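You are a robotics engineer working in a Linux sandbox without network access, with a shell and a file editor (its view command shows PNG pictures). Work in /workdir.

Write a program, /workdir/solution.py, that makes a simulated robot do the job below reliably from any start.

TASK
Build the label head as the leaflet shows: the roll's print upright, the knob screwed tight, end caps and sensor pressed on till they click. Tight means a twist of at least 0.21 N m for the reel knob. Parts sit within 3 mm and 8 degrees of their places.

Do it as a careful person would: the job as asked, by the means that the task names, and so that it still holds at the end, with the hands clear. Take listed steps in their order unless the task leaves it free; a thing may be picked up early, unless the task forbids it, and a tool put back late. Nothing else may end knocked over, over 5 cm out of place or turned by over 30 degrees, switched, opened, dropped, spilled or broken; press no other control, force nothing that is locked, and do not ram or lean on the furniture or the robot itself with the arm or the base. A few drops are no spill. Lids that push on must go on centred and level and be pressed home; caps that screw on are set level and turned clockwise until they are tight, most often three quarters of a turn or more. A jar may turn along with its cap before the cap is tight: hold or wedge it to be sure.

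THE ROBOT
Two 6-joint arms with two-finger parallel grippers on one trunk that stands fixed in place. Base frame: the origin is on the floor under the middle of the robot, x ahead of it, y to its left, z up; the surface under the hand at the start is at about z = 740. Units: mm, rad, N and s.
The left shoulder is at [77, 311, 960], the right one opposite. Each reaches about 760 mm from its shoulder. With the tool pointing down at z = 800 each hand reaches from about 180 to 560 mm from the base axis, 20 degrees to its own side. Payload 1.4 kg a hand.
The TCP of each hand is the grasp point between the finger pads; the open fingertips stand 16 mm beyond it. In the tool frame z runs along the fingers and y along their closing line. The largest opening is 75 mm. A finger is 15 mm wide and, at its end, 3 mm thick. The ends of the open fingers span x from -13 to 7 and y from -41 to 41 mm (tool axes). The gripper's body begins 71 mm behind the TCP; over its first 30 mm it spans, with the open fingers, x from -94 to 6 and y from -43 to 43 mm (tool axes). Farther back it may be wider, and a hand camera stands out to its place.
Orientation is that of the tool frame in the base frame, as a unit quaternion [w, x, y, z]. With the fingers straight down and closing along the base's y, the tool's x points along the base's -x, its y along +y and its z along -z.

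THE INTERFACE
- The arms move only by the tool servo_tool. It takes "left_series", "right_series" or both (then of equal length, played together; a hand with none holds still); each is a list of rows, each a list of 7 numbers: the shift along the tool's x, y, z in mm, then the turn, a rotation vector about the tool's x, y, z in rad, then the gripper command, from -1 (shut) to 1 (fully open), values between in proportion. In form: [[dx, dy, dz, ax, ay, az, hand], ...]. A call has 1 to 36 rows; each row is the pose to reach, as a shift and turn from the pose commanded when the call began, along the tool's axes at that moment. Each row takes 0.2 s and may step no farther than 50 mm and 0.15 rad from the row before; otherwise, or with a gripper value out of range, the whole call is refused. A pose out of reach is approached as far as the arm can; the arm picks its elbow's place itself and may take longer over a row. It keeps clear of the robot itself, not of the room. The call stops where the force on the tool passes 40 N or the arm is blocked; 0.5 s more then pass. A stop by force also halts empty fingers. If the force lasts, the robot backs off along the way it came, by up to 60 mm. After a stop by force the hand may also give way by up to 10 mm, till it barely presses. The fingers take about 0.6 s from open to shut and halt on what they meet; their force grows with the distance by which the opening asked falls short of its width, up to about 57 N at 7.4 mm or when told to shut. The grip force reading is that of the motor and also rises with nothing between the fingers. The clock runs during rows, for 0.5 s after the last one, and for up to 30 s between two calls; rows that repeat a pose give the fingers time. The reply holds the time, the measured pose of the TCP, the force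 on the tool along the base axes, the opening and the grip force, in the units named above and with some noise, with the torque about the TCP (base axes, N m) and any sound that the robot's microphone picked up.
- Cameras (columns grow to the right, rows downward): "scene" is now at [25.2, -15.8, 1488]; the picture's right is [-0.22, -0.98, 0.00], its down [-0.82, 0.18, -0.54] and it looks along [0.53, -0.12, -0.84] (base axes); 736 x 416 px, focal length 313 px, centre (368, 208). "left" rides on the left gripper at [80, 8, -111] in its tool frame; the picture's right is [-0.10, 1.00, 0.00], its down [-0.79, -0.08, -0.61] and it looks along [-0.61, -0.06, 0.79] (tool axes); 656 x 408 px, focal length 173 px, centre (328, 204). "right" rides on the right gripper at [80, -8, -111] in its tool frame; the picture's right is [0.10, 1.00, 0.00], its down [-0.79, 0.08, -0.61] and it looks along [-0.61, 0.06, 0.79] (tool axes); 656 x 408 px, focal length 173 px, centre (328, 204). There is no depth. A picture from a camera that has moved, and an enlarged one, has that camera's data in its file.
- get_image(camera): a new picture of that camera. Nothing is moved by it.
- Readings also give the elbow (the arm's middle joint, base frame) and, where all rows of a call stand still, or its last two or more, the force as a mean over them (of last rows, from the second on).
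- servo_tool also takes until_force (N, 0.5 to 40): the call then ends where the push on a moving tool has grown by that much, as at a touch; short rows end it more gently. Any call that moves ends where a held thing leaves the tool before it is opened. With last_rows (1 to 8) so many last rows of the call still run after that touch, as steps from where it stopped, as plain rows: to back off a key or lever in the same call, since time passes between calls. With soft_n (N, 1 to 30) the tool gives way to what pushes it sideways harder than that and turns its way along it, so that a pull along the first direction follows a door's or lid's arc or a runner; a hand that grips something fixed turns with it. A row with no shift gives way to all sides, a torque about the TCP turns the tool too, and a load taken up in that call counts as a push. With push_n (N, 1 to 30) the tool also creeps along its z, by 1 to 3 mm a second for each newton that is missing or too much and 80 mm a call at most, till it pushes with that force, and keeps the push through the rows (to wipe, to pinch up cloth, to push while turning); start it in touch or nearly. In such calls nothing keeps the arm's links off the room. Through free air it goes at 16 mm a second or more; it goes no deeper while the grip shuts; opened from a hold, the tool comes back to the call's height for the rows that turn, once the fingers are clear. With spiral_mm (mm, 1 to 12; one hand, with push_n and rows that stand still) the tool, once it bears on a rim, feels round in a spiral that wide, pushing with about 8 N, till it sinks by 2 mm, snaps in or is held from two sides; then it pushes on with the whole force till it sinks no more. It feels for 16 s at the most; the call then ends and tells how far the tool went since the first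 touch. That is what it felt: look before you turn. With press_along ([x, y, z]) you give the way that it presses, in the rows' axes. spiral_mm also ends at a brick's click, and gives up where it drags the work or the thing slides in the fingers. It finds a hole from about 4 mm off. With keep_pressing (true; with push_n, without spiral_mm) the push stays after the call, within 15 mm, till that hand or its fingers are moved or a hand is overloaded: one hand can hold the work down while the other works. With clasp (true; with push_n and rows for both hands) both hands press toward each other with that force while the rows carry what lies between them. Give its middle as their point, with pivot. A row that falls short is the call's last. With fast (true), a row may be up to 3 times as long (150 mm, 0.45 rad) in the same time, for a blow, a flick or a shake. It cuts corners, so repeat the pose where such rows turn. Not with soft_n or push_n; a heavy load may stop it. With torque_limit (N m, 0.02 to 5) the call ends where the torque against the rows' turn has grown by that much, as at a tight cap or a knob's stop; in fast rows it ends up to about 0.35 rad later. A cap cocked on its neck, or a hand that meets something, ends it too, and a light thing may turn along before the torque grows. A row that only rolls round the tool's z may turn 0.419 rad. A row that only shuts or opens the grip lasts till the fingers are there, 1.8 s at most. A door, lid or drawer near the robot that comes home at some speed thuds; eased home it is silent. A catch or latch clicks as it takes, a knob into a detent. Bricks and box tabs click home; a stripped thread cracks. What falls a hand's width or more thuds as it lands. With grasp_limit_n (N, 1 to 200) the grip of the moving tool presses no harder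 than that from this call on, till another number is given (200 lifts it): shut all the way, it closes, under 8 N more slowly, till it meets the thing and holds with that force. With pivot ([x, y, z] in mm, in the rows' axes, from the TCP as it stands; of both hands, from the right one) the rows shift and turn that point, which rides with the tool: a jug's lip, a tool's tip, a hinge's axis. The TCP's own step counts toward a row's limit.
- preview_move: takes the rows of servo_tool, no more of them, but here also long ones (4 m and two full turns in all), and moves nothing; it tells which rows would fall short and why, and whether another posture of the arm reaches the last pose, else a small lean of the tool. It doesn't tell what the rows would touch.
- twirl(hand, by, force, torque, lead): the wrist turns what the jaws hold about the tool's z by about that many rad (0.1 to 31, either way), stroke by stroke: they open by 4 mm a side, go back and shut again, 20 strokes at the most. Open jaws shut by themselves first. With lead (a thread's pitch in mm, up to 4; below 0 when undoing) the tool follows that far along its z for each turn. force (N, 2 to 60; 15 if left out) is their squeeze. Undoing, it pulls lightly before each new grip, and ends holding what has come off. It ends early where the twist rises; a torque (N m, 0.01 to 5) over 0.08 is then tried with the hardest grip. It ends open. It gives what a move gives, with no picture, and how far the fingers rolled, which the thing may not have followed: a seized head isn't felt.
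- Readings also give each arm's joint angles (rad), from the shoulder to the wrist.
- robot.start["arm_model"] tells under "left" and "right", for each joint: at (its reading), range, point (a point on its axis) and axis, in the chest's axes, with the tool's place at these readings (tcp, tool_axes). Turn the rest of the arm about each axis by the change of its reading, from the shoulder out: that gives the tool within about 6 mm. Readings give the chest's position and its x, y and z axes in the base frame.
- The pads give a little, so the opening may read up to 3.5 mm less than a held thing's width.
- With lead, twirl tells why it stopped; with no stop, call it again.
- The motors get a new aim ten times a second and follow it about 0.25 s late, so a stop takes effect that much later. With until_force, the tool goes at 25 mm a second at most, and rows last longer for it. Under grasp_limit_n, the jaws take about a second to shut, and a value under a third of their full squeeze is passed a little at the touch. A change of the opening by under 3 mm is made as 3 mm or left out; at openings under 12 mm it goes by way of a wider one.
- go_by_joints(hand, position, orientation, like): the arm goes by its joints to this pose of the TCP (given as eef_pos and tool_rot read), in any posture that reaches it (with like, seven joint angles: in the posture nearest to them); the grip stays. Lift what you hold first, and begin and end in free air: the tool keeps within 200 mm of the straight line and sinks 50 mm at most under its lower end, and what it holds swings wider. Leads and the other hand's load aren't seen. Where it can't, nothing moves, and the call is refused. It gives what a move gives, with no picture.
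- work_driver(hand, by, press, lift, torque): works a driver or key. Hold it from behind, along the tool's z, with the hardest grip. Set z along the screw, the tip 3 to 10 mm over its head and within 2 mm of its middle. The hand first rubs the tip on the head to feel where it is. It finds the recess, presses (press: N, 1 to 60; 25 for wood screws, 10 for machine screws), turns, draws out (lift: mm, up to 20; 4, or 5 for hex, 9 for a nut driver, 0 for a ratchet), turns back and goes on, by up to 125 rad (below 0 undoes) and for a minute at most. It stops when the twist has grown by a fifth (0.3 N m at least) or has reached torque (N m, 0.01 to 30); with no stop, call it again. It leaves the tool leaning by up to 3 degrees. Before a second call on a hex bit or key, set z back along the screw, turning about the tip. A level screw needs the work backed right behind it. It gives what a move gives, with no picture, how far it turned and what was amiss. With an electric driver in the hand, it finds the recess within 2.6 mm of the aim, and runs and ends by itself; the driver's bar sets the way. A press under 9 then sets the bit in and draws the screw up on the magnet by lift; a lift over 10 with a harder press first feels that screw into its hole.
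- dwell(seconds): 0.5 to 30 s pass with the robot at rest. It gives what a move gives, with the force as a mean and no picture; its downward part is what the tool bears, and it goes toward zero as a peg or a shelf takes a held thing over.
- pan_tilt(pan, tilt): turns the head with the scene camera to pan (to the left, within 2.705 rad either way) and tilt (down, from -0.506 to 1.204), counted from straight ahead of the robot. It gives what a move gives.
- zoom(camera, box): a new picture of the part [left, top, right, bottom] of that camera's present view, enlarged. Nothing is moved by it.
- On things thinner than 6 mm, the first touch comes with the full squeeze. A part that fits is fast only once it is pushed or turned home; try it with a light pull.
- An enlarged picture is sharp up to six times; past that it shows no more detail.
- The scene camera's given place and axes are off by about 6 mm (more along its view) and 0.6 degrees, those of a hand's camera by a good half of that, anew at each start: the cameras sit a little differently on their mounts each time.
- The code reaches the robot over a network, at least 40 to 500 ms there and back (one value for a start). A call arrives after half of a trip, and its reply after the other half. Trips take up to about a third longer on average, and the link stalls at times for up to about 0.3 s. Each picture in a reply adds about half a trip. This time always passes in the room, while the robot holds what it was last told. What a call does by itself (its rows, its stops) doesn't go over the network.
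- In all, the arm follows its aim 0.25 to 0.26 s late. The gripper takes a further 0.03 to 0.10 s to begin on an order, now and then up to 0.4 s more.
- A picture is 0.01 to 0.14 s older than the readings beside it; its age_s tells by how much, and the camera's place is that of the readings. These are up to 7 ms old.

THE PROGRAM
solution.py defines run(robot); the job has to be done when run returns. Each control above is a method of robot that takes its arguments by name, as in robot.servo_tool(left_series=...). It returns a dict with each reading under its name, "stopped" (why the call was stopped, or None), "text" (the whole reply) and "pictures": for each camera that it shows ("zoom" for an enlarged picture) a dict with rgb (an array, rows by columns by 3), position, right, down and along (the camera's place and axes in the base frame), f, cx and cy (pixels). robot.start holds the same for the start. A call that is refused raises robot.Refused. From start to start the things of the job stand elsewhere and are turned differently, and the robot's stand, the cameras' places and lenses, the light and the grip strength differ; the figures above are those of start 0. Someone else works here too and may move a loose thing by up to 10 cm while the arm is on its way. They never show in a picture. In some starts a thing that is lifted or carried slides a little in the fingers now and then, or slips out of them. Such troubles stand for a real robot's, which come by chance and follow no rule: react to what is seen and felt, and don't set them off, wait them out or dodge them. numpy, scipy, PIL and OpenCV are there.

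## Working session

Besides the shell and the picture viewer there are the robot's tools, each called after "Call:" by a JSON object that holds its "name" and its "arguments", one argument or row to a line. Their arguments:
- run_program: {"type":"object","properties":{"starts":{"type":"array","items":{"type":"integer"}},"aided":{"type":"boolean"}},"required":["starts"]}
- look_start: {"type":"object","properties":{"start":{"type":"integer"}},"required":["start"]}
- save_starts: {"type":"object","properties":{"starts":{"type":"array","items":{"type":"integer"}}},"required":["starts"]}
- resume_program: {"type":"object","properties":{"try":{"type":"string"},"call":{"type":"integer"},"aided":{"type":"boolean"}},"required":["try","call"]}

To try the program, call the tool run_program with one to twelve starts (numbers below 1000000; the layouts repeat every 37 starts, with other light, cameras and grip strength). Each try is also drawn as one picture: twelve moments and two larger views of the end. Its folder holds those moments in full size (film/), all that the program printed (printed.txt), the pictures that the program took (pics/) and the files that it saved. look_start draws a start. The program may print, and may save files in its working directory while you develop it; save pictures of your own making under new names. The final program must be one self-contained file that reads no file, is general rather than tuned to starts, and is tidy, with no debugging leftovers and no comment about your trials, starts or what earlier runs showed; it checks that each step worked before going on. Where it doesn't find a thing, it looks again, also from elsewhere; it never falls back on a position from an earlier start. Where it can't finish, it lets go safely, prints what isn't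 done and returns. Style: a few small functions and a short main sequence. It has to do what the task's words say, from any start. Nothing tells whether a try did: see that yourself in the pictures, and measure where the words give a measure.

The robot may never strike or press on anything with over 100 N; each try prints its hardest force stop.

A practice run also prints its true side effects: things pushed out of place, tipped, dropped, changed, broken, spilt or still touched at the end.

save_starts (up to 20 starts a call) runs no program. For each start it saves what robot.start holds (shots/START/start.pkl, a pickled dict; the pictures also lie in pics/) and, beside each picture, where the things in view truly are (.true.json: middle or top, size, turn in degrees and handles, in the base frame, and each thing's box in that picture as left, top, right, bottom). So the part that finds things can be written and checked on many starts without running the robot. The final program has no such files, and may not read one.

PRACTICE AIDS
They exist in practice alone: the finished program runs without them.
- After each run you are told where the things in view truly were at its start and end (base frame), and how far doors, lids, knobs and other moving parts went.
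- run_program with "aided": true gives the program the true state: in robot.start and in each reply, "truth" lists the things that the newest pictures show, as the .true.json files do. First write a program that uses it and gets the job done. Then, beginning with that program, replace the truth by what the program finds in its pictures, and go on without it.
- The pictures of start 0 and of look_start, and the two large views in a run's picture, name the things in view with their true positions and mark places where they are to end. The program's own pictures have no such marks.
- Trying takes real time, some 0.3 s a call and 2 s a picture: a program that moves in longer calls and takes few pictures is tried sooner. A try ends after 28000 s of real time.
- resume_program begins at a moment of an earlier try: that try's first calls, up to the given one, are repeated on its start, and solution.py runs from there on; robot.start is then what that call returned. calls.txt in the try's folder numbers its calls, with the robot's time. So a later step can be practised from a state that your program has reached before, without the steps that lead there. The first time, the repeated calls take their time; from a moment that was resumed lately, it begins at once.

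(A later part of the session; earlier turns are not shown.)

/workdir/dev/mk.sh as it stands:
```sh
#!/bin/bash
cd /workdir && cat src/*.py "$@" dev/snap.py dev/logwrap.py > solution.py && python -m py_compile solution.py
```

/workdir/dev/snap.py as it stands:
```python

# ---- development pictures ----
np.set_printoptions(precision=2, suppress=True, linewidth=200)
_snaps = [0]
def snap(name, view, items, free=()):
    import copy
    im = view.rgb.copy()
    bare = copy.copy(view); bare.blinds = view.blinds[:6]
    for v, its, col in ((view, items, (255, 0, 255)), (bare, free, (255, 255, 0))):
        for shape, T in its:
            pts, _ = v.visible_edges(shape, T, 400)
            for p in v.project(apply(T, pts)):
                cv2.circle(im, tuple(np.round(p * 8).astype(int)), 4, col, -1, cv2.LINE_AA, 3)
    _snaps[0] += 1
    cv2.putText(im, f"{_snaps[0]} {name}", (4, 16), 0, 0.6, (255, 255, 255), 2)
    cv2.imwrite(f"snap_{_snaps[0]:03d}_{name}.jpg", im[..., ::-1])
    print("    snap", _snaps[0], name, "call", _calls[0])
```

```bash
cd /workdir && cat src/50_planning.py src/55_calibration.py
```

```text
# ---------------------------------------------------------------- choosing grips and paths

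TILTS = np.r_[-180:48:6, 48:66:3, 66:180:6]
PAD = np.array([1.0, 0.0, 11.0])  # the point between the pads that is set on a part's axis
# Each joint's slack: what it must have, what is ample, and how much less costs one. A stretched arm moves by jerks.
LEAST_SLACK = np.array([0.1, 0.1, 0.42, 0.04, 0.1, 0.08])
AMPLE_SLACK, SLACK_STEP = (0.3, 0.3, 0.7, 0.2, 0.4, 0.6), (0.25, 0.25, 0.065, 0.25, 0.25, 0.25)
RISE = 50.0
REGRIP = 14.0  # what one more carry costs, on the scale of a grip's awkwardness


def tilted(degrees):
    return pose(turn=(0, -np.radians(degrees), 0)) @ DOWN @ pose(-PAD)


def over_table(tools, gap=30):
    """Whether the hand stays over the table; all but its blades keep some distance."""
    return np.all([(tools[..., 2, :3] @ piece.T).min(axis=-1) + tools[..., 2, 3] > TABLE + (-1 if k < 2 else 2.5)
                   for k, piece in enumerate(hand_pieces(gap))], axis=0)


def clearance(tool, gap, cloud, load=()):
    local = apply(inv(tool), cloud[norm(cloud - apply(tool, (0, 0, -90)), axis=1) < 190])
    return min(-depth_in(planes, local).max() for planes in [*hand_solids(gap), *load]) if len(local) else 100.0


@lru_cache(None)
def grips(part):
    """The tool's poses in the part's frame; those of one column are alike by the part's symmetry."""
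    top, period, columns = part.shape.height, part.period or 5, []
    for tilt in TILTS:
        lowest = max(part.hold, part.floor + 1.4 - apply(tilted(tilt), hand_pieces(0)[0])[:, 2].min())
        for height in np.arange(lowest, top - 2, 7) if abs(tilt) <= 66 else [top / 2]:
            columns += [spin(turn, UP * height) @ tilted(tilt) for turn in range(0, period, 90 if period == 180 else 5)]
        if part.floor == 0 and (part.period or tilt == 0):  # by its ends
            columns += [pose(part.shape.middle, (side * np.pi / 2, 0, 0)) @ tilted(tilt) for side in (1, -1)]
    return np.array([spin(turn) @ np.array(columns) for turn in range(0, 360, period)])


def opening_for(part, grip):
    return round(min(OPEN, part.width(grip) + 16))


def awkwardness(arm, tools, rise):
    """How awkward each pose is for the arm, which also rises from it; infinite if impossible."""
    slack = np.minimum(arm.slack(tools), arm.slack(shifted(tools, UP * rise)))
    costs = (np.arccos(np.clip(-tools[:, 2, 2], -1, 1)) / 0.28) ** 2
    costs += ((np.maximum(0, AMPLE_SLACK - slack) / SLACK_STEP) ** 2).sum(axis=1)
    for failure in arm.failures:
        costs += 12 * (norm((tools - failure)[:, :2, 3], axis=1) < 40) * ((tools * failure)[:, :3, :3].sum(axis=(1, 2)) > 2.94)
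    return np.where((slack > LEAST_SLACK).all(axis=1), costs, np.inf)


def shade(part, eyes, solids):
    """The share of the part that the solids hide from each of the eyes."""
    return np.mean([hidden(eyes, point, solids) for point in [*part.corners[::5], part.middle]], axis=0)


def posture_costs(arm, part, at, rise, floor=0):
    """How awkward each grip is, with the part at a pose from which it is lifted, on a floor so high over the table."""
    tools, costs = at @ grips(part), np.full(grips(part).shape[:2], np.inf)
    level = (abs(tools[..., 2, 1]) < 0.3) & (tools[..., 2, 2] < -0.4) & over_table(shifted(tools, -UP * floor))
    tools, heights = tools[level], grips(part)[level][:, 2] @ np.r_[PAD, 1]
    costs[level] = awkwardness(arm, tools, rise) + ((heights - part.hold) / 8) ** 2 + (tools[:, 2, 1] / 0.06) ** 2
    return costs


def best_grips(part, at, costs, cloud, rise):
    """For each column of grips the least cost, with that for tight quarters added, and the row that has it."""
    best, rows = np.full(costs.shape[1], np.inf), np.zeros(costs.shape[1], int)
    cloud = cloud[norm(cloud[:, :2] - at[:2, 3], axis=1) < 240]
    for cost, row, column in sorted(zip(costs[costs < np.inf], *np.nonzero(costs < np.inf))):
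        if cost < best[column] - 0.5:
            tool, gap = at @ grips(part)[row, column], opening_for(part, grips(part)[row, column])
            room = min(clearance(shifted(tool, UP * lift), gap, cloud) for lift in (0, rise / 2, rise))
            cost += (max(0, 18 - room) / 5) ** 2
            if room > 3 and cost < best[column]:
                best[column], rows[column] = cost, row
    return best, rows


def table_grips(arm, part, at, cloud):
    return best_grips(part, at, posture_costs(arm, part, at, RISE), cloud, RISE)


def taking_grips(bench, arm, part, cloud):
    """The best grips of a part where it lies; the hand's camera should see it past the other things."""
    costs, blinds = posture_costs(arm, part, part.at, RISE, DECK * part.on_deck), bench.solids_near(part)
    eyes = (part.at @ grips(part)[costs < np.inf] @ arm.mount)[:, :3, 3]
    costs[costs < np.inf] += 60 * shade(part, eyes + UP * RISE, blinds) ** 2 + 10 * shade(part, eyes, blinds) ** 2
    return best_grips(part, part.at, costs, cloud[cloud[:, 2] > TABLE + (DECK + 1) * part.on_deck], RISE)


def approach_height(part):
    """How far over its seat a part has to be to pass over its pin."""
    return (93 if part.seat[:2] == SPINDLE else part.entry) - part.seat[2] + 8


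def seat_grips(arm, part, seat, cloud):
    costs = posture_costs(arm, part, seat, approach_height(part))
    costs[grips(part)[..., 2, 0] > 0.6] = np.inf
    costs += 20 * (abs(grips(part)[..., 2, 0] + 0.23) > 0.45)  # from above or edge-on, the camera judges poorly
    if part.pitch:
        costs += 180 / np.maximum(np.isfinite(costs).sum(axis=0) - 6, 1e-3)  # it needs room to swing
    best, rows = best_grips(part, seat, costs, cloud[norm(cloud[:, :2] - seat[:2, 3], axis=1) > 40], approach_height(part))
    return 2 * best, rows


def free_places(bench, part):
    """Bare places on the table near the middle and near where each arm works best."""
    room = bench.free.ravel()
    cloud = bench.obstacles(part)[::5]
    places = []
    for best in ((300, 0), (400, 0), (430, 230), (430, -230), (400, 400), (400, -400)):
        score = norm(MAP[:, :2] - best, axis=1) - 3 * np.minimum(room, 90)
        for cell in np.argsort(np.where(room > part.shape.radius + 25, score, np.inf))[:4000:20]:
            if room[cell] > part.shape.radius + 25 and norm(cloud - MAP[cell], axis=1).min() > part.shape.radius + 35:
                places.append(MAP[cell])
                break
    return places


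def plan(bench, part, aside):
    """The next carry toward the part's seat, if there is a way: the arm, the grip, the goal, and whether that is the seat.

    A part that is set aside goes to a place on the table from which it is easily fitted later."""
    cloud, places = bench.obstacles(part), [part.at, bench.plate @ pose(part.seat)]
    if part.started:
        places[1][:3, :3] = part.at[:3, :3]
        options = [[seat_grips(arm, part, part.at, cloud) for arm in bench.arms]] * 2
    else:
        options = [[taking_grips(bench, arm, part, cloud) for arm in bench.arms],
                   [seat_grips(arm, part, places[1], cloud) for arm in bench.arms]]
    if aside or np.array(options)[:, :, 0].sum(axis=0).min() > REGRIP and not part.started:
        rests = upright(part, 30) + ([] if stands(part.at) else lying(part, 30))
        places += [shifted(rest, place) for place in free_places(bench, part) for rest in rests]
        options += [[table_grips(arm, part, at, cloud) for arm in bench.arms] for at in places[2:]]
    costs, rows = np.moveaxis(np.array(options), 2, 0)
    carry = np.array([(costs + start).min(axis=(1, 2)) for start in costs]) + REGRIP
    carry[:, 0], carry[0, :1 + aside] = np.inf, np.inf
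    to_seat = np.where(np.arange(len(places)) == 1, 0, np.inf)
    for _ in range(4):
        to_seat = np.minimum(to_seat, (carry + to_seat).min(axis=1))
    then = np.argmin(carry[0] + to_seat)
    if carry[0, then] + to_seat[then] == np.inf:
        return None
    side, column = np.unravel_index(np.argmin(costs[0] + costs[then]), costs[0].shape)
    take, put = grips(part)[rows[[0, then], side, column].astype(int), column]
    print("  plan", part.name, bench.arms[side].name, "tilt", round(np.degrees(np.arcsin(-(part.at @ take)[2, 0]))), round(np.degrees(np.arcsin(-(places[then] @ put)[2, 0]))), "h", round(apply(take, PAD)[2]), "cost", round(carry[0, then] - REGRIP, 1), round(to_seat[then], 1), "from", part.at[:3, 3].round(), "to", places[then][:3, 3].round())  #DBG
    return bench.arms[side], take, places[then] @ put @ inv(take), then == 1


def fingertips_on(arm, part, pull, cloud):
    """The least awkward pose in which the shut fingertips can draw the part along, if there is any."""
    blades, top, tools = np.concatenate(hand_pieces(0)[:2]), part.corners[:, 2].max(), []
    rim = part.corners[part.corners[:, 2] > top - 1] - part.middle
    for aside, tilt, roll in grid(range(-30, 31, 10), range(0, 65, 4), (-90, 0, 90)):
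        heading = spin(bearing(part.middle - arm.base) + aside)
        tool, ahead = heading @ tilted(tilt) @ spin(roll), heading[:3, 0]
        corners = apply(tool, blades)
        tool = shifted(tool, np.r_[part.middle[:2], top] - corners[corners[:, 2] < corners[:, 2].min() + 1].mean(axis=0))
        if roll == 0 and tilt <= 40:  # the pads stand on the middle of its top
            tools.append(tool)
        elif tilt > 40 and angle_between(ahead, -pull) < 25:  # the tips hook over its far edge
            tools.append(shifted(tool, ahead * ((rim @ ahead).max() + 3.5)))
    costs = awkwardness(arm, np.array(tools), RISE) + awkwardness(arm, shifted(np.array(tools), pull), 0)
    for k in np.argsort(costs)[:np.isfinite(costs).sum()]:
        stops = np.array([shifted(tools[k], by) for by in (0 * UP, RISE * UP, pull / 2, pull)])
        if over_table(stops, 0).all() and all(clearance(T, 0, cloud) > 7 for T in stops):
            return tools[k]


def plan_drag(bench, part):
    """How to draw a part that no grip reaches to a better place, if there is a way: the arm, its pose, and the pull."""
    cloud = bench.obstacles(part)

    def remoteness(pull):
        at = shifted(part.at, pull)
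        return min(min(table_grips(arm, part, at, cloud)[0].min(), norm(at[:3, 3] - arm.base)) for arm in bench.arms)

    pulls = [apply(spin(way), (50, 0, 0)) for way in range(0, 360, 20)]
    pulls = [p for p in pulls if min(norm(cloud - part.middle - p / k, axis=1).min() for k in (1, 2)) > part.shape.radius + 8]
    for pull in sorted(pulls, key=remoteness):
        for arm in sorted(bench.arms, key=lambda arm: norm(arm.base - part.middle)):
            tool = fingertips_on(arm, part, pull, cloud)
            if tool is not None:
                print("  plan drag", part.name, arm.name, pull.round(), tool[:3, :3].round(2).tolist(), round(remoteness(pull)))  #DBG
                return arm, tool, pull


def access(bench, part):
    """How awkward it is to get at the part, by a grip or else by drawing it; infinite if impossible."""
    cost = min(taking_grips(bench, arm, part, bench.obstacles(part))[0].min() for arm in bench.arms)
    return 150 if cost == np.inf and plan_drag(bench, part) else cost


def gets_barred(bench, part):
    """Whether the parts that go on before it will be in the way of the hand that takes it."""
    built = {p: bench.plate @ pose(p.seat) for p in bench.parts[:bench.parts.index(part)]}
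    later = access(bench.supposing(built), part)
    print("  access later", part.name, round(min(later, 999)))  #DBG
    return later > 25 and later >= access(bench, part) + 25


def blocker(bench, part):
    """The loose part that most bars the way to this one, if there is one that can be set aside."""
    near = {p: norm(p.middle - part.middle) for p in bench.parts if p.at is not None and not (p is part or p.done or p.started)}
    near = sorted((p for p in near if near[p] < 200), key=lambda p: (access(bench.supposing({p: None}), part), near[p]))
    return next((p for p in near if access(bench, p) < np.inf), None)


def refuge(bench, arm):
    """A pose on the table in which the arm can set down what it holds."""
    part, cloud, options = arm.load, bench.obstacles(), [(0.0, arm.source)]
    rests = [spin(yaw) for yaw in range(0, 360, 15)] + [rest @ spin(half) for rest in lying(part) for half in (0, 180)]
    for at in [shifted(rest, place) for place in free_places(bench, part) for rest in rests]:
        tool, gap = at @ arm.grip, round(arm.span + 14)
        slack = (arm.slack(np.array([tool, shifted(tool, UP * RISE)])) - LEAST_SLACK).min()
        if slack > 0 and over_table(shifted(tool, UP * 3), gap) and clearance(tool, gap, cloud) > 8:
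            options.append((min(slack, 0.4) - tool[2, 2] + stands(at), at))
    return max(options, key=lambda option: option[0])[1]


def lowest_point(arm, tool):
    points = np.concatenate(hand_pieces(round(arm.gap)))
    if arm.load:
        points = np.r_[points, apply(inv(arm.grip), arm.load.shape.vertices)]
    return apply(tool, points)[:, 2].min()


def raised(arm, tool, level):
    """Poses like the tool's with all of the hand over a level; where need be leaning out or nearer the shoulder."""
    out = (tool[:3, 3] - arm.base) * (1, 1, 0)
    out /= norm(out)
    for shift, lean in sorted(grid((0, -25, -50, -90, 30, 70), (0, 6, 12, 20, 30)), key=lambda a: abs(a[0]) + 2.5 * a[1]):
        T = change_pose(np.r_[np.cross(out, UP) * np.radians(lean), out * shift], tool[:3, 3]) @ tool
        T = shifted(T, UP * max(level - lowest_point(arm, T), 0))
        if (arm.slack(T) > (0, 0, 0.38, 0.02, 0, 0)).all():
            yield T


def sweep(arm, stops):
    """Tool poses, a row apart, that pass the stops by way of the joints and start and end gently."""
    joints = arm.joints(np.array(stops))
    dense = np.concatenate([np.linspace(a, b, 24, endpoint=False) for a, b in zip(joints, joints[1:])] + [joints[-1:]])
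    tools = [forward(arm.base + arm.errors[6:9], q) for q in dense]
    time = np.cumsum([0] + [max(norm(b[:3, 3] - a[:3, 3]) / 36, norm(rotvec(inv(a) @ b)) / 0.11, abs(turns).max() / 0.18, 1e-6)
                            for a, b, turns in zip(tools, tools[1:], np.diff(dense, axis=0))])
    pace = np.minimum(1, 0.4 * np.minimum(*[np.arange(1, int(time[-1]) + 4)[::way] for way in (1, -1)]))
    moments = np.cumsum(pace) / pace.sum() * time[-1]
    rows = np.array([np.interp(moments, time, column) for column in dense.T]).T
    return [forward(arm.base + arm.errors[6:9], q) for q in rows]


def travel(bench, arm, goal, rest=0):
    """Brings the hand to a pose by the lowest path that clears all that is known."""
    cloud, gap = bench.obstacles(arm.load), round(arm.gap if arm.load else max(arm.gap, arm.opening))
    load = placed(arm.load.shape.solids, inv(arm.grip)) if arm.load else ()
    ends = [arm.tool, goal]
    room = [min(20, clearance(T, gap, cloud, load)) - 2 for T in ends]

    def tightness(T):
        need = min(18, *[r + 0.25 * norm(T[:3, 3] - end[:3, 3]) for r, end in zip(room, ends)])
        return need - clearance(T, gap, cloud, load)

    options = []
    for level in (800, 825, 855, 885, 930):
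        vias = [next((T for T in raised(arm, end, level) if tightness(T) < 0), end) for end in ends]
        path = sweep(arm, [ends[0], *vias, goal])
        options.append((max(tightness(T) for T in path), level, path))
        if options[-1][0] < 0:
            break
    worst, level, path = min(options, key=lambda option: option[:2])
    if worst > 10:
        raise Trouble("no clear path")
    arm.aim = arm.command
    reply = arm.follow(path, rest)
    print("    travel", (arm.tool - goal)[:3, 3].round(1), round(norm((goal[:3, 3] - arm.base)[:2])), round(norm((ends[0][:3, 3] - arm.base)[:2])), level, round(worst, 1))  #DBG
    if reply["stopped"] or norm(arm.tool[:3, 3] - goal[:3, 3]) > 40:
        print(reply["stopped"], reply["text"][-400:])  #DBG
        raise Trouble(f"the {arm.name} hand did not get there")


def park(bench, arm):
    goal = spin(75 * arm.side, (120, 520 * arm.side, 950)) @ DOWN
    if norm(arm.tool[:3, 3] - goal[:3, 3]) > 40:
        travel(bench, arm, goal)


# ---------------------------------------------------------------- calibrating an arm against the plate

ERROR_SPREAD = np.r_[np.radians([1.2, 1.2, 1.5, 3, 3, 3.5]), 8, 8, 2, np.radians([0.4] * 3), [3.5] * 3]
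# heading from the line between shoulder and plate, lean, and how far short of the plate and to its left the hand stays
VIEWPOINTS = [(0, 12, 120, 0), (-65, 0, 60, -30), (-50, 35, 130, 0), (0, 35, 90, 0), (0, 0, 20, 0), (50, 35, 130, 0),
              (75, 0, 60, 30)]


def viewpoint(bench, arm, turn, lean, short, left, level=860):
    """A free pose from which the hand's camera looks at the plate, if there is one."""
    line_up = bearing(bench.plate[:3, 3] - arm.base)
    tool = spin(line_up + turn, bench.plate[:3, 3]) @ pose((-short, left, 0)) @ tilted(lean)
    options = (T for pull in range(0, 300, 30) for T in raised(arm, shifted(tool, apply(spin(line_up), (-pull, 0, 0))), level))
    return next((T for T in options if clearance(T, round(OPEN), bench.obstacles()) > 25), None)


def calibrate(bench, arm):
    """Looks at the plate from several sides and fits the errors of the arm's readings to what the camera shows."""
    plate, sightings = bench.plate, []

    def misfit(scaled):
        errors = scaled * ERROR_SPREAD
        offsets = [camera @ inv(arm.true_camera(reading, errors)) @ plate for reading, camera in sightings]
        return np.concatenate([scaled] + [np.r_[rotvec(T) / 0.003, T[:3, 3] / 0.8] for T in offsets])

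    for way in VIEWPOINTS:
        goal = viewpoint(bench, arm, *way, 860 if sightings else 890)
        if goal is None:
            continue
        with suppress(Trouble):  # the view from short of the goal does as well
            travel(bench, arm, goal, rest=1)
        view = arm.look()
        spread = doubt(3.0, 6) if not sightings else doubt(2.0, 5)
        seen, borne = fit([view], PLATE, plate, spread, view.camera[:3, 3])
        seen, borne = fit([view], PLATE, seen, spread, view.camera[:3, 3], rough=False)
        print("  cal", arm.name, goal[:3, 3].round(), round(borne, 2), (seen[:3, 3] - bench.plate[:3, 3]).round(1))  #DBG
        if borne > 0.65:
            sightings.append((arm.reading, inv(seen) @ view.camera))
            arm.errors = least_squares(misfit, arm.errors / ERROR_SPREAD, loss="soft_l1", f_scale=2).x * ERROR_SPREAD
    print("  errors", np.degrees(arm.errors[:6]).round(1), arm.errors[6:9].round(1), np.degrees(arm.errors[9:12]).round(1), arm.errors[12:].round(1), misfit(arm.errors / ERROR_SPREAD)[15:].std().round(2))  #DBG
    look_over(bench)
    if len(sightings) < 3 or norm(apply(bench.plate - plate, PLATE_FACE), axis=1).max() > 4:
        arm.errors = 0 * ERROR_SPREAD
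        raise Trouble("the plate was not seen in one place throughout")
    return True
```

```bash
cd /workdir && cat src/60_handling.py src/65_screwing.py src/70_main.py
```

```text
# ---------------------------------------------------------------- taking and setting down

def settle(arm, goal, within, step=10.0):
    """Goes to a pose, and makes up for what the soft joints fall short."""
    for _ in range(3):
        arm.move(goal, step, rest=1)
        print("    settle", (arm.tool - goal)[:3, 3].round(2), np.degrees(rotvec(inv(goal) @ arm.tool)).round(2), arm.force)  #DBG
        miss = norm((arm.tool - goal)[:3, 3] * (1, 1, 0.6))
        if miss < within:
            break
    if miss > 8:
        raise Trouble(f"something is in the way of the {arm.name} hand")


def sight_loose(bench, arm, part):
    """Fits the pose of a part that is not held to the hand's picture of it, unless others hide it."""
    view, blinds = arm.look(part.middle, part.shape.radius + 30), bench.solids_near(part)
    if shade(part, view.camera[None, :3, 3], blinds)[0] > 0.55:
        print("  loose", part.name, "hidden")  #DBG
        return
    view.blinds += blinds
    at, borne = fit([view], part.shape, part.at, doubt(5, (7, 7, 3)) if part.astray else doubt((0.3, 0.3, 5), (5, 5, 1.5)))
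    at, borne = fit([view], part.shape, at, doubt(2, 2) if part.astray else doubt((0.3, 0.3, 3), (2, 2, 1.5)), rough=False)
    print("  loose", part.name, apply(at - part.at, part.shape.middle).round(1), round(angle_between(at[:3, 2], part.at[:3, 2]), 1), round(borne, 2))  #DBG
    snap("loose", view, [(part.shape, at)])  #DBG
    if borne < 0.55:
        part.lose()
        raise Trouble("it is no longer where it was")
    expected, part.at = part.at, at
    if part.astray and norm(apply(at - expected, part.shape.vertices), axis=1).max() > 10:
        raise Trouble("it lies otherwise than it seemed")


def check_reach(arm, tool):
    if arm.slack(np.array([tool, shifted(tool, UP * RISE)]))[:, ELBOW].min() < 0.33:
        raise Trouble("it lies farther off than it seemed")


def close_up(arm):
    shape = arm.load.shape
    return arm.look(apply(arm.held, shape.middle - 5 * UP), max(shape.radius, shape.height / 2) + 16)


def sight_held(bench, arm, view, carried=True):
    """Fits the pose of the held part in the hand to a picture, and gives whether that bears it out."""
    shape, pads, view = arm.load.shape, apply(arm.tool, PAD), copy(view)
    view.blinds = view.blinds + bench.solids_near(replace(arm.load, at=arm.held))
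    steady, slid = doubt((0.5, 1.5, 0.5), (2, 1.5, 2), arm.tool), doubt((0.5, 8, 0.5), (4, 1, 5), arm.tool)
    at, borne = fit([view], shape, arm.held, steady, pads, rough=False)
    other, better = fit([view], shape, fit([view], shape, arm.held, slid, pads)[0], steady, pads, rough=False)
    if better > borne + 0.08:
        at, borne = other, better
    ray, shift = apply(at, shape.middle) - view.camera[:3, 3], apply(at - arm.held, shape.middle)
    farther = ray * (shift @ ray) / (ray @ ray)
    change = inv(arm.tool) @ at @ arm.grip  #DBG
    print("  held", arm.load.name, apply(change, PAD).round(2) - PAD, np.degrees(rotvec(change)).round(2), round(norm(shift - farther), 1), round(borne, 2), round(better, 2))  #DBG
    snap("held", view, [(shape, at)])  #DBG
    if not carried or norm(shift - farther) < 1:  # it has not slid, and one picture tells its distance poorly
        at = shifted(at, -0.8 * farther)
    if borne > 0.4:
        arm.grip = inv(at) @ arm.tool
    return borne > 0.4


def pick(bench, arm, part, grip):
    park(bench, bench.other(arm))
    width, arm.opening = part.width(grip), opening_for(part, grip)
    travel(bench, arm, shifted(part.at @ grip, UP * RISE), rest=1)
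    sight_loose(bench, arm, part)
    if not part.started:
        check_reach(arm, part.at @ grip)
    arm.move(shifted(part.at @ grip, UP * 20), 15)
    settle(arm, part.at @ grip, 1.5, 8)
    sight_loose(bench, arm, part)
    arm.set_opening(0, grasp_limit_n=part.squeeze)
    print("  grip", round(width, 1), arm.gap)  #DBG
    grip, arm.source = inv(part.at) @ arm.tool, part.at
    if abs(arm.gap - width + 1) > 3.5:
        part.lose()
        raise Trouble("the fingers missed it")
    if not part.started:
        part.at = None
    arm.load, arm.span = part, arm.gap
    arm.grip = grip @ pose((0, apply(inv(grip), part.shape.middle)[1], 0))
    sight_held(bench, arm, close_up(arm), carried=False)
    if not part.started:
        arm.move(shifted(arm.tool, UP * RISE), 15)


def let_go(arm, rise):
    """Eases off, opens the fingers and lifts the hand."""
    arm.move(arm.tool, touching=True)
    arm.set_opening(arm.span + 14)
    arm.load.at, arm.load = arm.held, None
    arm.move(shifted(arm.tool, UP * rise), 12)


def put_down(bench, arm, target):
    travel(bench, arm, shifted(target @ arm.grip, UP * RISE), rest=1)
    sight_held(bench, arm, close_up(arm))
    settle(arm, shifted(target @ arm.grip, UP * 8), 2, 12)
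    arm.move(shifted(target @ arm.grip, -UP * 5), 3, touching=True)
    print("  down", arm.tool[:3, 3] - (target @ arm.grip)[:3, 3], arm.force)  #DBG
    part = arm.load
    let_go(arm, RISE)
    part.at, part.astray = shifted(target, (part.at - target)[:3, 3] * (1, 1, 0)), False


def drag(bench, part, arm, tool, pull):
    """Draws a part over the table with the fingertips."""
    park(bench, bench.other(arm))
    planned, arm.opening = part.middle, 0
    travel(bench, arm, shifted(tool, UP * RISE), rest=1)
    for height in (25, 6):
        settle(arm, shifted(tool, UP * height), 1.5)
        sight_loose(bench, arm, part)
        tool, planned = shifted(tool, (part.middle - planned) * (1, 1, 0)), part.middle
        check_reach(arm, tool)
    path = [shifted(tool, UP * height) for height in (4, 2, 0, -1, -2)] + [shifted(tool, pull * k / 16 - 2 * UP) for k in range(17)]
    arm.follow([arm.pressing(T, min(k / 2, 2.5), T[:3, 3]) for k, T in enumerate(path)], touching=True)
    print("  dragged", (arm.tool - path[-1])[:3, 3], arm.force)  #DBG
    part.at = None
    arm.move(shifted(path[-1], UP * RISE), 12)


# ---------------------------------------------------------------- putting parts on the plate

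# Where a part is tried in turn: ahead, along which the hand's camera judges worst, and to the left.
TRIALS = [(0, 0), (0, 0), (1.5, 0), (-1.5, 0), (0, 1.2), (0, -1.2), (3, 0), (-3, 0), (4.5, 0), (-4.5, 0)]


def sight_plate(bench, arm, views, part, at):
    """The plate's pose as this hand sees it, past a part at a pose."""
    views = [copy(view) for view in views]
    for view in views:
        view.blinds = view.blinds + placed(part.shape.solids, at) + bench.mounted_solids(bench.plate)
    seen, borne = fit(views[:1], PLATE, bench.plate, doubt(0.5, 2.5), arm.tool[:3, 3])
    seen, borne = fit(views, PLATE, seen, doubt(0.5, 2.5), arm.tool[:3, 3], rough=False)
    print("  plate", (seen[:3, 3] - bench.plate[:3, 3]).round(2), np.degrees(rotvec(seen @ inv(bench.plate))).round(2), round(borne, 2))  #DBG
    snap("wide", views[0], [(PLATE, seen)])  #DBG
    if borne < 0.6:
        raise Trouble("the plate is no longer where it was")
    bench.move_plate(seen)
    return seen


def sight_both(bench, arm):
    views = [arm.look(), close_up(arm)]
    if not sight_held(bench, arm, views[1]):
        raise Trouble("it does not sit in the fingers as it should")
    return sight_plate(bench, arm, views, arm.load, arm.held)


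def guide(arm, seat, feet, forces):
    """Aims the held part at poses in its seat's frame, pressing down; gives where its foot came to."""
    arm.follow([arm.pressing(seat @ foot @ arm.grip, force, (seat @ foot)[:3, 3]) for foot, force in zip(feet, forces)],
               touching=True)
    off = inv(seat) @ arm.held  #DBG
    print("  bear", round(feet[-1][2, 3], 1), round(forces[-1], 1), off[:3, 3].round(2), np.degrees(rotvec(off)).round(2), arm.force, arm.load.clicked)  #DBG
    return (inv(seat) @ arm.held)[:3, 3]


def bear_down(arm, seat, heights, forces, radii=0.0):
    """Aims the held part at heights over its seat, pressing and circling; gives where its foot came to."""
    heights, forces, radii = np.broadcast_arrays(heights, forces, radii)
    feet = [spin(0.6 * radius * np.sin(0.6 * k), (radius * np.cos(0.9 * k), radius * np.sin(0.9 * k), height))
            for k, (height, radius) in enumerate(zip(heights, radii))]
    return guide(arm, seat, feet, forces)


def onto_pin(arm, seat):
    """Lets the held part down on the end of its pin, circling a little."""
    over, rows = arm.load.over, np.arange(22)
    settle(arm, seat @ pose(UP * (over + 4)) @ arm.grip, 1.0)
    return bear_down(arm, seat, over + np.maximum(3 - rows, -3), np.interp(rows, (6, 21), (0, 3)),
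                     np.interp(rows, (3, 16, 21), (0, 2, 0)))


def into_socket(arm, seat):
    """Dips a corner of the held part into its socket, slides it to the socket's corner and rights it there."""
    def foot(side, row):
        lean = np.radians((-9 * side[1], 4.5 * side[0], 0)) * np.interp(row, (19, 26), (1, 0))
        slide, height = np.interp(row, (9, 17, 24, 29), (-3.5, 5, 5, 0)), np.interp(row, (0, 8), (3, -4))
        return change_pose(np.r_[lean, side * slide + UP * (arm.load.over + height)], side * (*arm.load.shape.prisms[0].size, 0))

    sides, rows = grid((-1, 1), (-1, 1), [0]), np.arange(30)
    side = sides[np.argmin(awkwardness(arm, seat @ np.array([foot(side, 0) for side in sides]) @ arm.grip, 0))]
    settle(arm, seat @ foot(side, 0) @ arm.grip, 1.5, 8)
    return guide(arm, seat, [foot(side, row) for row in rows], np.interp(rows, (14, 26), (0, 3)))


def engage(bench, arm, on_plate):
    """Starts the held part on what takes it; gives its seat as this hand sees it."""
    part = arm.load
    hover, heading = pose(UP * (part.over + 4)), spin(bearing(arm.tool[:3, 1]) - 90)
    seat = sight_both(bench, arm) @ on_plate
    sag = np.array([0.5 + 3.2 * min(arm.tool[2, 0], 0), 0, 0])  # a leaning hand overreaches
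    for trial in TRIALS:
        offset = apply(heading, sag + np.mean(arm.misses, axis=0) + (*trial, 0))
        settle(arm, shifted(seat, offset) @ hover @ arm.grip, 1.5, 8)
        seat = shifted(sight_both(bench, arm) @ on_plate, offset)
        print("  off", trial, (inv(seat @ hover) @ arm.held)[:3, 3], np.degrees(rotvec(inv(seat) @ arm.held)), arm.slack(arm.tool)[2].round(2))  #DBG
        foot = (into_socket if part.seat[:2] == SOCKET else onto_pin)(arm, seat)
        if foot[2] < part.over - 2.7 and norm(foot[:2]) < 5.5:
            arm.misses.append((apply(inv(heading), offset + (arm.held - seat)[:3, 3]) - sag) * (1, 1, 0))
            print("  miss", arm.name, arm.misses[-1], np.mean(arm.misses, axis=0))  #DBG
            return seat
        arm.move(seat @ hover @ arm.grip, 5)
        seat = shifted(seat, -offset)
    raise Trouble("it does not go on")


def slide_home(arm, seat):
    """Slides the held part down its pin, as far as a light push takes it."""
    foot = (inv(seat) @ arm.held)[:3, 3]
    for force in (3, 5, 8):
        if foot[2] > 3:
            foot = bear_down(arm, seat, np.linspace(foot[2], -1, int(foot[2] / 4) + 3), 0)
        foot = bear_down(arm, seat, max(foot[2] - 3, -1), np.linspace(1, force, 7), 1)
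        if foot[2] < 4:
            break


def click_home(arm, seat):
    """Presses harder and harder till the part is heard to snap in."""
    foot = (inv(seat) @ arm.held)[:3, 3]
    for force in range(6, 36, 3):
        foot = bear_down(arm, seat, foot[2], [force - 2, force - 1, force])
        if arm.load.clicked:
            break
        if norm(foot[:2]) > 6 and not arm.load.started:
            raise Trouble("it slid off")
    bear_down(arm, seat, foot[2], np.r_[force + 2, force + 2, np.linspace(force, 0, 7)])


def check_seated(bench, arm, part, on_plate):
    """Looks whether the part that was let go sits at its place."""
    views = [arm.look(), arm.look(part.middle, part.shape.radius + 30)]
    seat = sight_plate(bench, arm, views, part, bench.plate @ on_plate) @ on_plate
    views[1].blinds += [s for p in bench.parts if p.done and p.seat[:2] != part.seat[:2] for s in placed(p.shape.solids, p.at)]
    guesses = [shifted(seat, UP * height) for height in np.arange(0, max((part.at - seat)[2, 3], 1), 5)]
    at, borne = max((fit(views[1:], part.shape, guess, doubt((0.5, 0.5, 2), (0.7, 0.7, 2))) for guess in guesses),
                    key=lambda result: result[1])
    print("  seated", part.name, (inv(seat) @ at)[:3, 3], np.degrees(rotvec(inv(seat) @ at)), round(borne, 2))  #DBG
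    snap("seated", views[1], [(part.shape, at)])  #DBG
    part.done = part.clicked if part.clicks else borne > 0.4 and norm((at - seat)[:3, 3]) < 4.5
    if not part.done:
        part.at = at
        if borne < 0.4:
            part.lose()
        raise Trouble("it did not click" if part.clicks else "it does not sit at its place")
    part.at = bench.plate @ on_plate


def insert(bench, arm, target):
    part, on_plate = arm.load, inv(bench.plate) @ target
    if part.started:
        seat = sight_both(bench, arm) @ on_plate
    else:
        travel(bench, arm, shifted(target @ arm.grip, UP * approach_height(part)), rest=1)
        seat = engage(bench, arm, on_plate)
    if part.pitch:
        screw(bench, arm, seat)
    else:
        slide_home(arm, seat)
    if part.clicks:
        click_home(arm, seat)
    part.started = True
    let_go(arm, min(approach_height(part) + 10, RISE))
    check_seated(bench, arm, part, on_plate)


# ---------------------------------------------------------------- screwing the knob on

TIGHT = 0.34  # N m; well over the 0.21 asked for, as the twist is felt only roughly


class Wrench:
    """A hand that swings about the knob's axis. Turns count anticlockwise from where it first held the knob."""

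    def __init__(self, bench, arm, seat):
        held = inv(seat) @ arm.held
        self.arm, self.seat, self.height, self.turn = arm, seat, held[2, 3], 0.0
        self.grip = spin(bearing(held[:, 0])) @ arm.grip
        cloud = bench.obstacles(arm.load)
        self.cloud = cloud[norm(cloud[:, :2] - seat[:2, 3], axis=1) > 40]
        self.first, self.last = (self.farthest(way) for way in (5, -5))

    def knob(self, turn):
        return self.seat @ spin(turn, UP * self.height)

    def farthest(self, step):
        for turn in range(step, 48 * step, step):
            tool = self.knob(turn) @ self.grip
            if (self.arm.slack(tool) < (0.1, 0.1, 0.45, 0.05, 0.1, 0.2)).any() or clearance(tool, 45, self.cloud) < 8:
                break
        return turn - step

    def swing(self, to, **options):
        """Swings to a turn, following the thread if the fingers are shut; gives whether it was stopped."""
        shut = self.arm.opening == 0
        knobs = [self.knob(turn) for turn in np.linspace(self.turn, to, int(abs(to - self.turn) / (7 if shut else 8)) + 2)]
        path = [self.arm.pressing(T @ self.grip, 1.0 * shut, T[:3, 3]) for T in knobs[1:]]
        stopped = self.arm.follow(path, touching=shut, **options)["stopped"]
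        if stopped:
            middle = (self.turn + to) / 2
            to = middle + bearing((inv(self.knob(middle)) @ self.arm.tool @ inv(self.grip))[:, 0])
        self.height = max(0.0, self.height + shut * self.arm.load.pitch * (to - self.turn) / 360)
        self.turn = to
        return stopped

    def twist(self):
        arm = self.arm
        return (arm.torque + np.cross(arm.tool[:3, 3] - self.seat[:3, 3], arm.force) / 1000)[2]

    def tighten(self, idle):
        """Turns on in small steps for as long as the knob resists; gives whether it came tight."""
        felt = []
        while self.turn > self.last - 3:
            self.swing(self.turn - 1.5)
            felt.append(self.twist() - idle)
            print("  tighten", round(self.turn, 1), round(bearing((inv(self.knob(self.turn)) @ self.arm.tool @ inv(self.grip))[:, 0]), 1), round(felt[-1], 2))  #DBG
            if len(felt) > 3 and np.mean(felt[-3:]) > TIGHT:
                return True
            if len(felt) > 6 and np.mean(felt[-4:]) < 0.05:
                break
        return False


def screw(bench, arm, seat):
    """Turns the knob down, stroke by stroke, till it is tight."""
    wrench, idle, turned = Wrench(bench, arm, seat), [0.04], 0
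    print("  range", wrench.first, wrench.last)  #DBG
    while turned < 10 * 360:
        arm.load.at, arm.load.started = wrench.knob(0), True
        stopped = wrench.swing(wrench.last, torque_limit=0.15)
        print("  stroke", round(wrench.turn), round(wrench.height, 1), (inv(seat) @ arm.tool @ inv(wrench.grip))[:3, 3], round(wrench.twist(), 2), arm.force, arm.gap)  #DBG
        if not stopped:
            idle.append(wrench.twist())
        if (stopped or idle[-1] > np.median(idle) + 0.2) and wrench.tighten(np.median(idle)):
            return
        turned += max(wrench.first - wrench.turn, 15)
        arm.move(arm.tool, touching=True)
        arm.set_opening(arm.span + 14)
        wrench.swing(wrench.first)
        settle(arm, wrench.knob(wrench.first) @ wrench.grip, 2)
        arm.set_opening(0)
    raise Trouble("it does not come tight")


# ---------------------------------------------------------------- the job

def withdraw(bench, arm):
    """Lifts the hand straight up, sets down what it still holds, and parks it."""
    if arm.opening == 0 and (arm.load is None or arm.load.started):
        arm.load = None
        arm.set_opening(arm.gap + 14)
    lifts = [shifted(arm.tool, UP * lift) for lift in np.arange(0, TABLE + 110 - lowest_point(arm, arm.tool), 10)]
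    arm.follow([T for T in lifts if arm.slack(T)[ELBOW] > 0.3], rest=1)
    if arm.load:
        put_down(bench, arm, refuge(bench, arm))
    park(bench, arm)


def look_over(bench):
    """Takes the hands out of the way, and finds the plate and the loose parts with the head's camera."""
    for arm in bench.arms:
        withdraw(bench, arm)
    whole = bench.find_plate()
    bench.take_stock(whole)
    bench.seek(bench.head, whole)
    if bench.missing():
        bench.seek(bench.head, bench.sight_leaflet())


def look_around(bench):
    """Looks with the hands' cameras for the parts that the head's does not find."""
    for arm in sorted(bench.arms, key=lambda arm: norm(arm.base - bench.plate[:3, 3])):
        tools = [spin(turn * arm.side, arm.base) @ pose((440, 0, -100)) @ tilted(12) for turn in (-35, 15)]
        goals = [next(raised(arm, tool, TABLE + 170), None) for tool in tools]
        if any(part.astray for part in bench.missing()):
            goals = [viewpoint(bench, arm, turn, 0, -20, 0, 880) for turn in (0, -65, 65)] + goals
        for goal in goals:
            if bench.missing() and goal is not None:
                travel(bench, arm, goal, rest=1)
                bench.seek(arm, arm.look())
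        park(bench, arm)


def advance(bench, part, aside=False):
    """Takes the part one step toward its seat, or toward a better place on the table; gives whether it is there."""
    if part.at is None:
        look_around(bench)
    if part.at is None:
        part.astray = True
        raise Trouble("it is not to be seen")
    if carry := plan(bench, part, aside):
        arm, grip, goal, is_seat = carry
        pick(bench, arm, part, grip)
        (insert if is_seat else put_down)(bench, arm, goal)
        return is_seat or aside
    if draw := plan_drag(bench, part):
        drag(bench, part, *draw)
    elif other := blocker(bench, part):
        set_aside(bench, other)
    else:
        part.lose()
        raise Trouble("it is out of reach")
    return False


def set_aside(bench, part):
    return advance(bench, part, aside=True)


def fetch_early(bench, part):
    """Sets the part aside now if the work would shut it in; gives whether nothing is left to do about that."""
    return part.at is None or not gets_barred(bench, part) or set_aside(bench, part)


def persist(bench, step, thing):
    """Repeats a step for an arm or a part till it is done, with a fresh look between the tries."""
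    for arm in bench.arms:
        arm.failures = []
    for attempt in range(14):
        try:
            if attempt or bench.plate is None:
                look_over(bench)
            if step(bench, thing):
                return
        except (Trouble, ValueError, bench.robot.Refused) as trouble:
            print(f"Another try ({thing.name}): {trouble}.")
            for arm in bench.arms:
                arm.failures.append(arm.tool)
    raise Trouble(f"too many tries ({thing.name})")


def run(robot):
    bench = Bench(robot)
    try:
        for arm in bench.arms:
            persist(bench, calibrate, arm)
        with suppress(Trouble):
            look_around(bench)
        for part in bench.parts:
            with suppress(Trouble):
                persist(bench, fetch_early, part)
        for part in bench.parts:
            persist(bench, advance, part)
    except Trouble as trouble:
        print(f"Stopped: {trouble}. Not fitted: {', '.join(p.name for p in bench.parts if not p.done)}.")
    for arm in bench.arms:
        with suppress(Trouble, robot.Refused):
            withdraw(bench, arm)
```

```bash
cd /workdir && cat dev/pr.sh dev/tries.sh; dev/pr.sh 35 49 "plan|Another|access|seek reel disc|loose reel disc" 200 | head -60
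```

```text
#!/bin/bash
# pr.sh RUN START PATTERN
grep -E "$3" /workdir/runs/$(printf %03d $1)_start$2/printed.txt | cut -c1-${4:-150}
#!/bin/bash
for d in /workdir/runs/$(printf %03d $1)_start*; do echo -n "${d##*start}: "; awk '/^  plan/{if(n)printf "%s(%s):%d ",p,t,n; n=0; for(i=1;i<NF;i++) if($i=="tilt"){p=$(i-2); t=$(i+2)}} /^  off/{n++} END{printf "%s(%s):%d\n",p,t,n}' $d/printed.txt; done
  seek reel disc [667. -14. 760.] 0.97 [683. -15. 740.] 1.0
  access later reel hub 5
  access later label roll 0
  access later reel disc 999
  plan reel hub left tilt 36 36 h 24 cost 10.3 29.1 from [637. 122. 740.] to [512. 192. 740.]
  access later reel disc 999
Another try (reel disc): it is out of reach.
  seek reel disc [667. -14. 760.] 0.84 [683. -15. 740.] 1.0
  access later reel disc 999
  plan reel disc right tilt 48 48 h 12 cost 45.1 22.9 from [683. -15. 740.] to [ 388. -436.  740.]
  loose reel disc [3.8 3.7 2.9] 0.3 0.91
Another try (reel disc): it lies farther off than it seemed.
  access later reel disc 29
  access later reel knob 0
  access later back guide roller 0
  access later front guide roller 0
  access later back end cap 0
  access later front end cap 4
  access later card core 0
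  access later drive roller 0
  access later peel block 0
  access later gap sensor 7
  plan reel hub left tilt 36 36 h 24 cost 15.1 0.0 from [513. 192. 740.] to [544. -22. 759.]
  plan label roll right tilt 30 30 h 20 cost 11.2 0.0 from [386. 114. 740.] to [544. -24. 762.]
  plan reel disc left tilt 57 57 h 12 cost 95.3 0.0 from [687. -11. 743.] to [545. -21. 803.]
  loose reel disc [-1.8 -4.6 -3.3] 0.3 0.84
  loose reel disc [ 0.7 -0.6 -0.1] 0.6 0.84
  plan reel knob left tilt 42 42 h 9 cost 44.6 0.0 from [390. 263. 740.] to [544. -23. 818.]
  plan back guide roller left tilt -6 -6 h 18 cost 1.4 19.1 from [522. 321. 740.] to [372. -92. 740.]
  plan back guide roller right tilt 18 18 h 18 cost 4.9 0.0 from [373. -93. 740.] to [ 552. -103.  759.]
Another try (back guide roller): it slipped out of the fingers.
  plan back guide roller right tilt 18 18 h 18 cost 4.9 0.0 from [367. -92. 740.] to [ 552. -103.  759.]
  plan front guide roller right tilt 24 24 h 18 cost 7.6 0.0 from [483.  74. 740.] to [474. -72. 759.]
Another try (front guide roller): it slipped out of the fingers.
  plan front guide roller right tilt 23 24 h 18 cost 11.0 0.0 from [483.  72. 732.] to [471. -73. 759.]
Another try (front guide roller): it lies otherwise than it seemed.
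  plan front guide roller right tilt 24 24 h 18 cost 7.6 0.0 from [479.  75. 742.] to [471. -73. 759.]
  plan back end cap right tilt 18 18 h 8 cost 3.8 0.0 from [ 480. -438.  740.] to [ 554. -104.  801.]
  plan front end cap right tilt 24 24 h 8 cost 9.2 0.0 from [ 634. -248.  740.] to [473. -71. 801.]
  plan card core right tilt 0 0 h 20 cost 0.3 0.0 from [ 377. -240.  740.] to [ 534. -219.  759.]
  plan drive roller right tilt 12 12 h 18 cost 2.0 0.0 from [ 390. -323.  740.] to [ 530. -159.  759.]
  plan peel block right tilt 0 0 h 18 cost 0.2 0.0 from [370. -12. 740.] to [ 454. -204.  756.]
  plan gap sensor right tilt 42 42 h 24 cost 13.8 46.2 from [ 668. -483.  748.] to [ 540. -360.  749.]
  plan gap sensor right tilt 48 -42 h 22 cost 15.8 16.4 from [ 541. -359.  749.] to [ 396. -320.  740.]
  plan gap sensor right tilt 12 12 h 22 cost 2.4 0.0 from [ 396. -319.  740.] to [ 462. -132.  756.]
```

```bash
cd /workdir && dev/mk.sh && ls runs | tail -5; df -h . | tail -1
```

```text
035_start49
035_start54
035_start55
035_start56
035_start75
/dev/vda        252G   13G   69G  16% /
```

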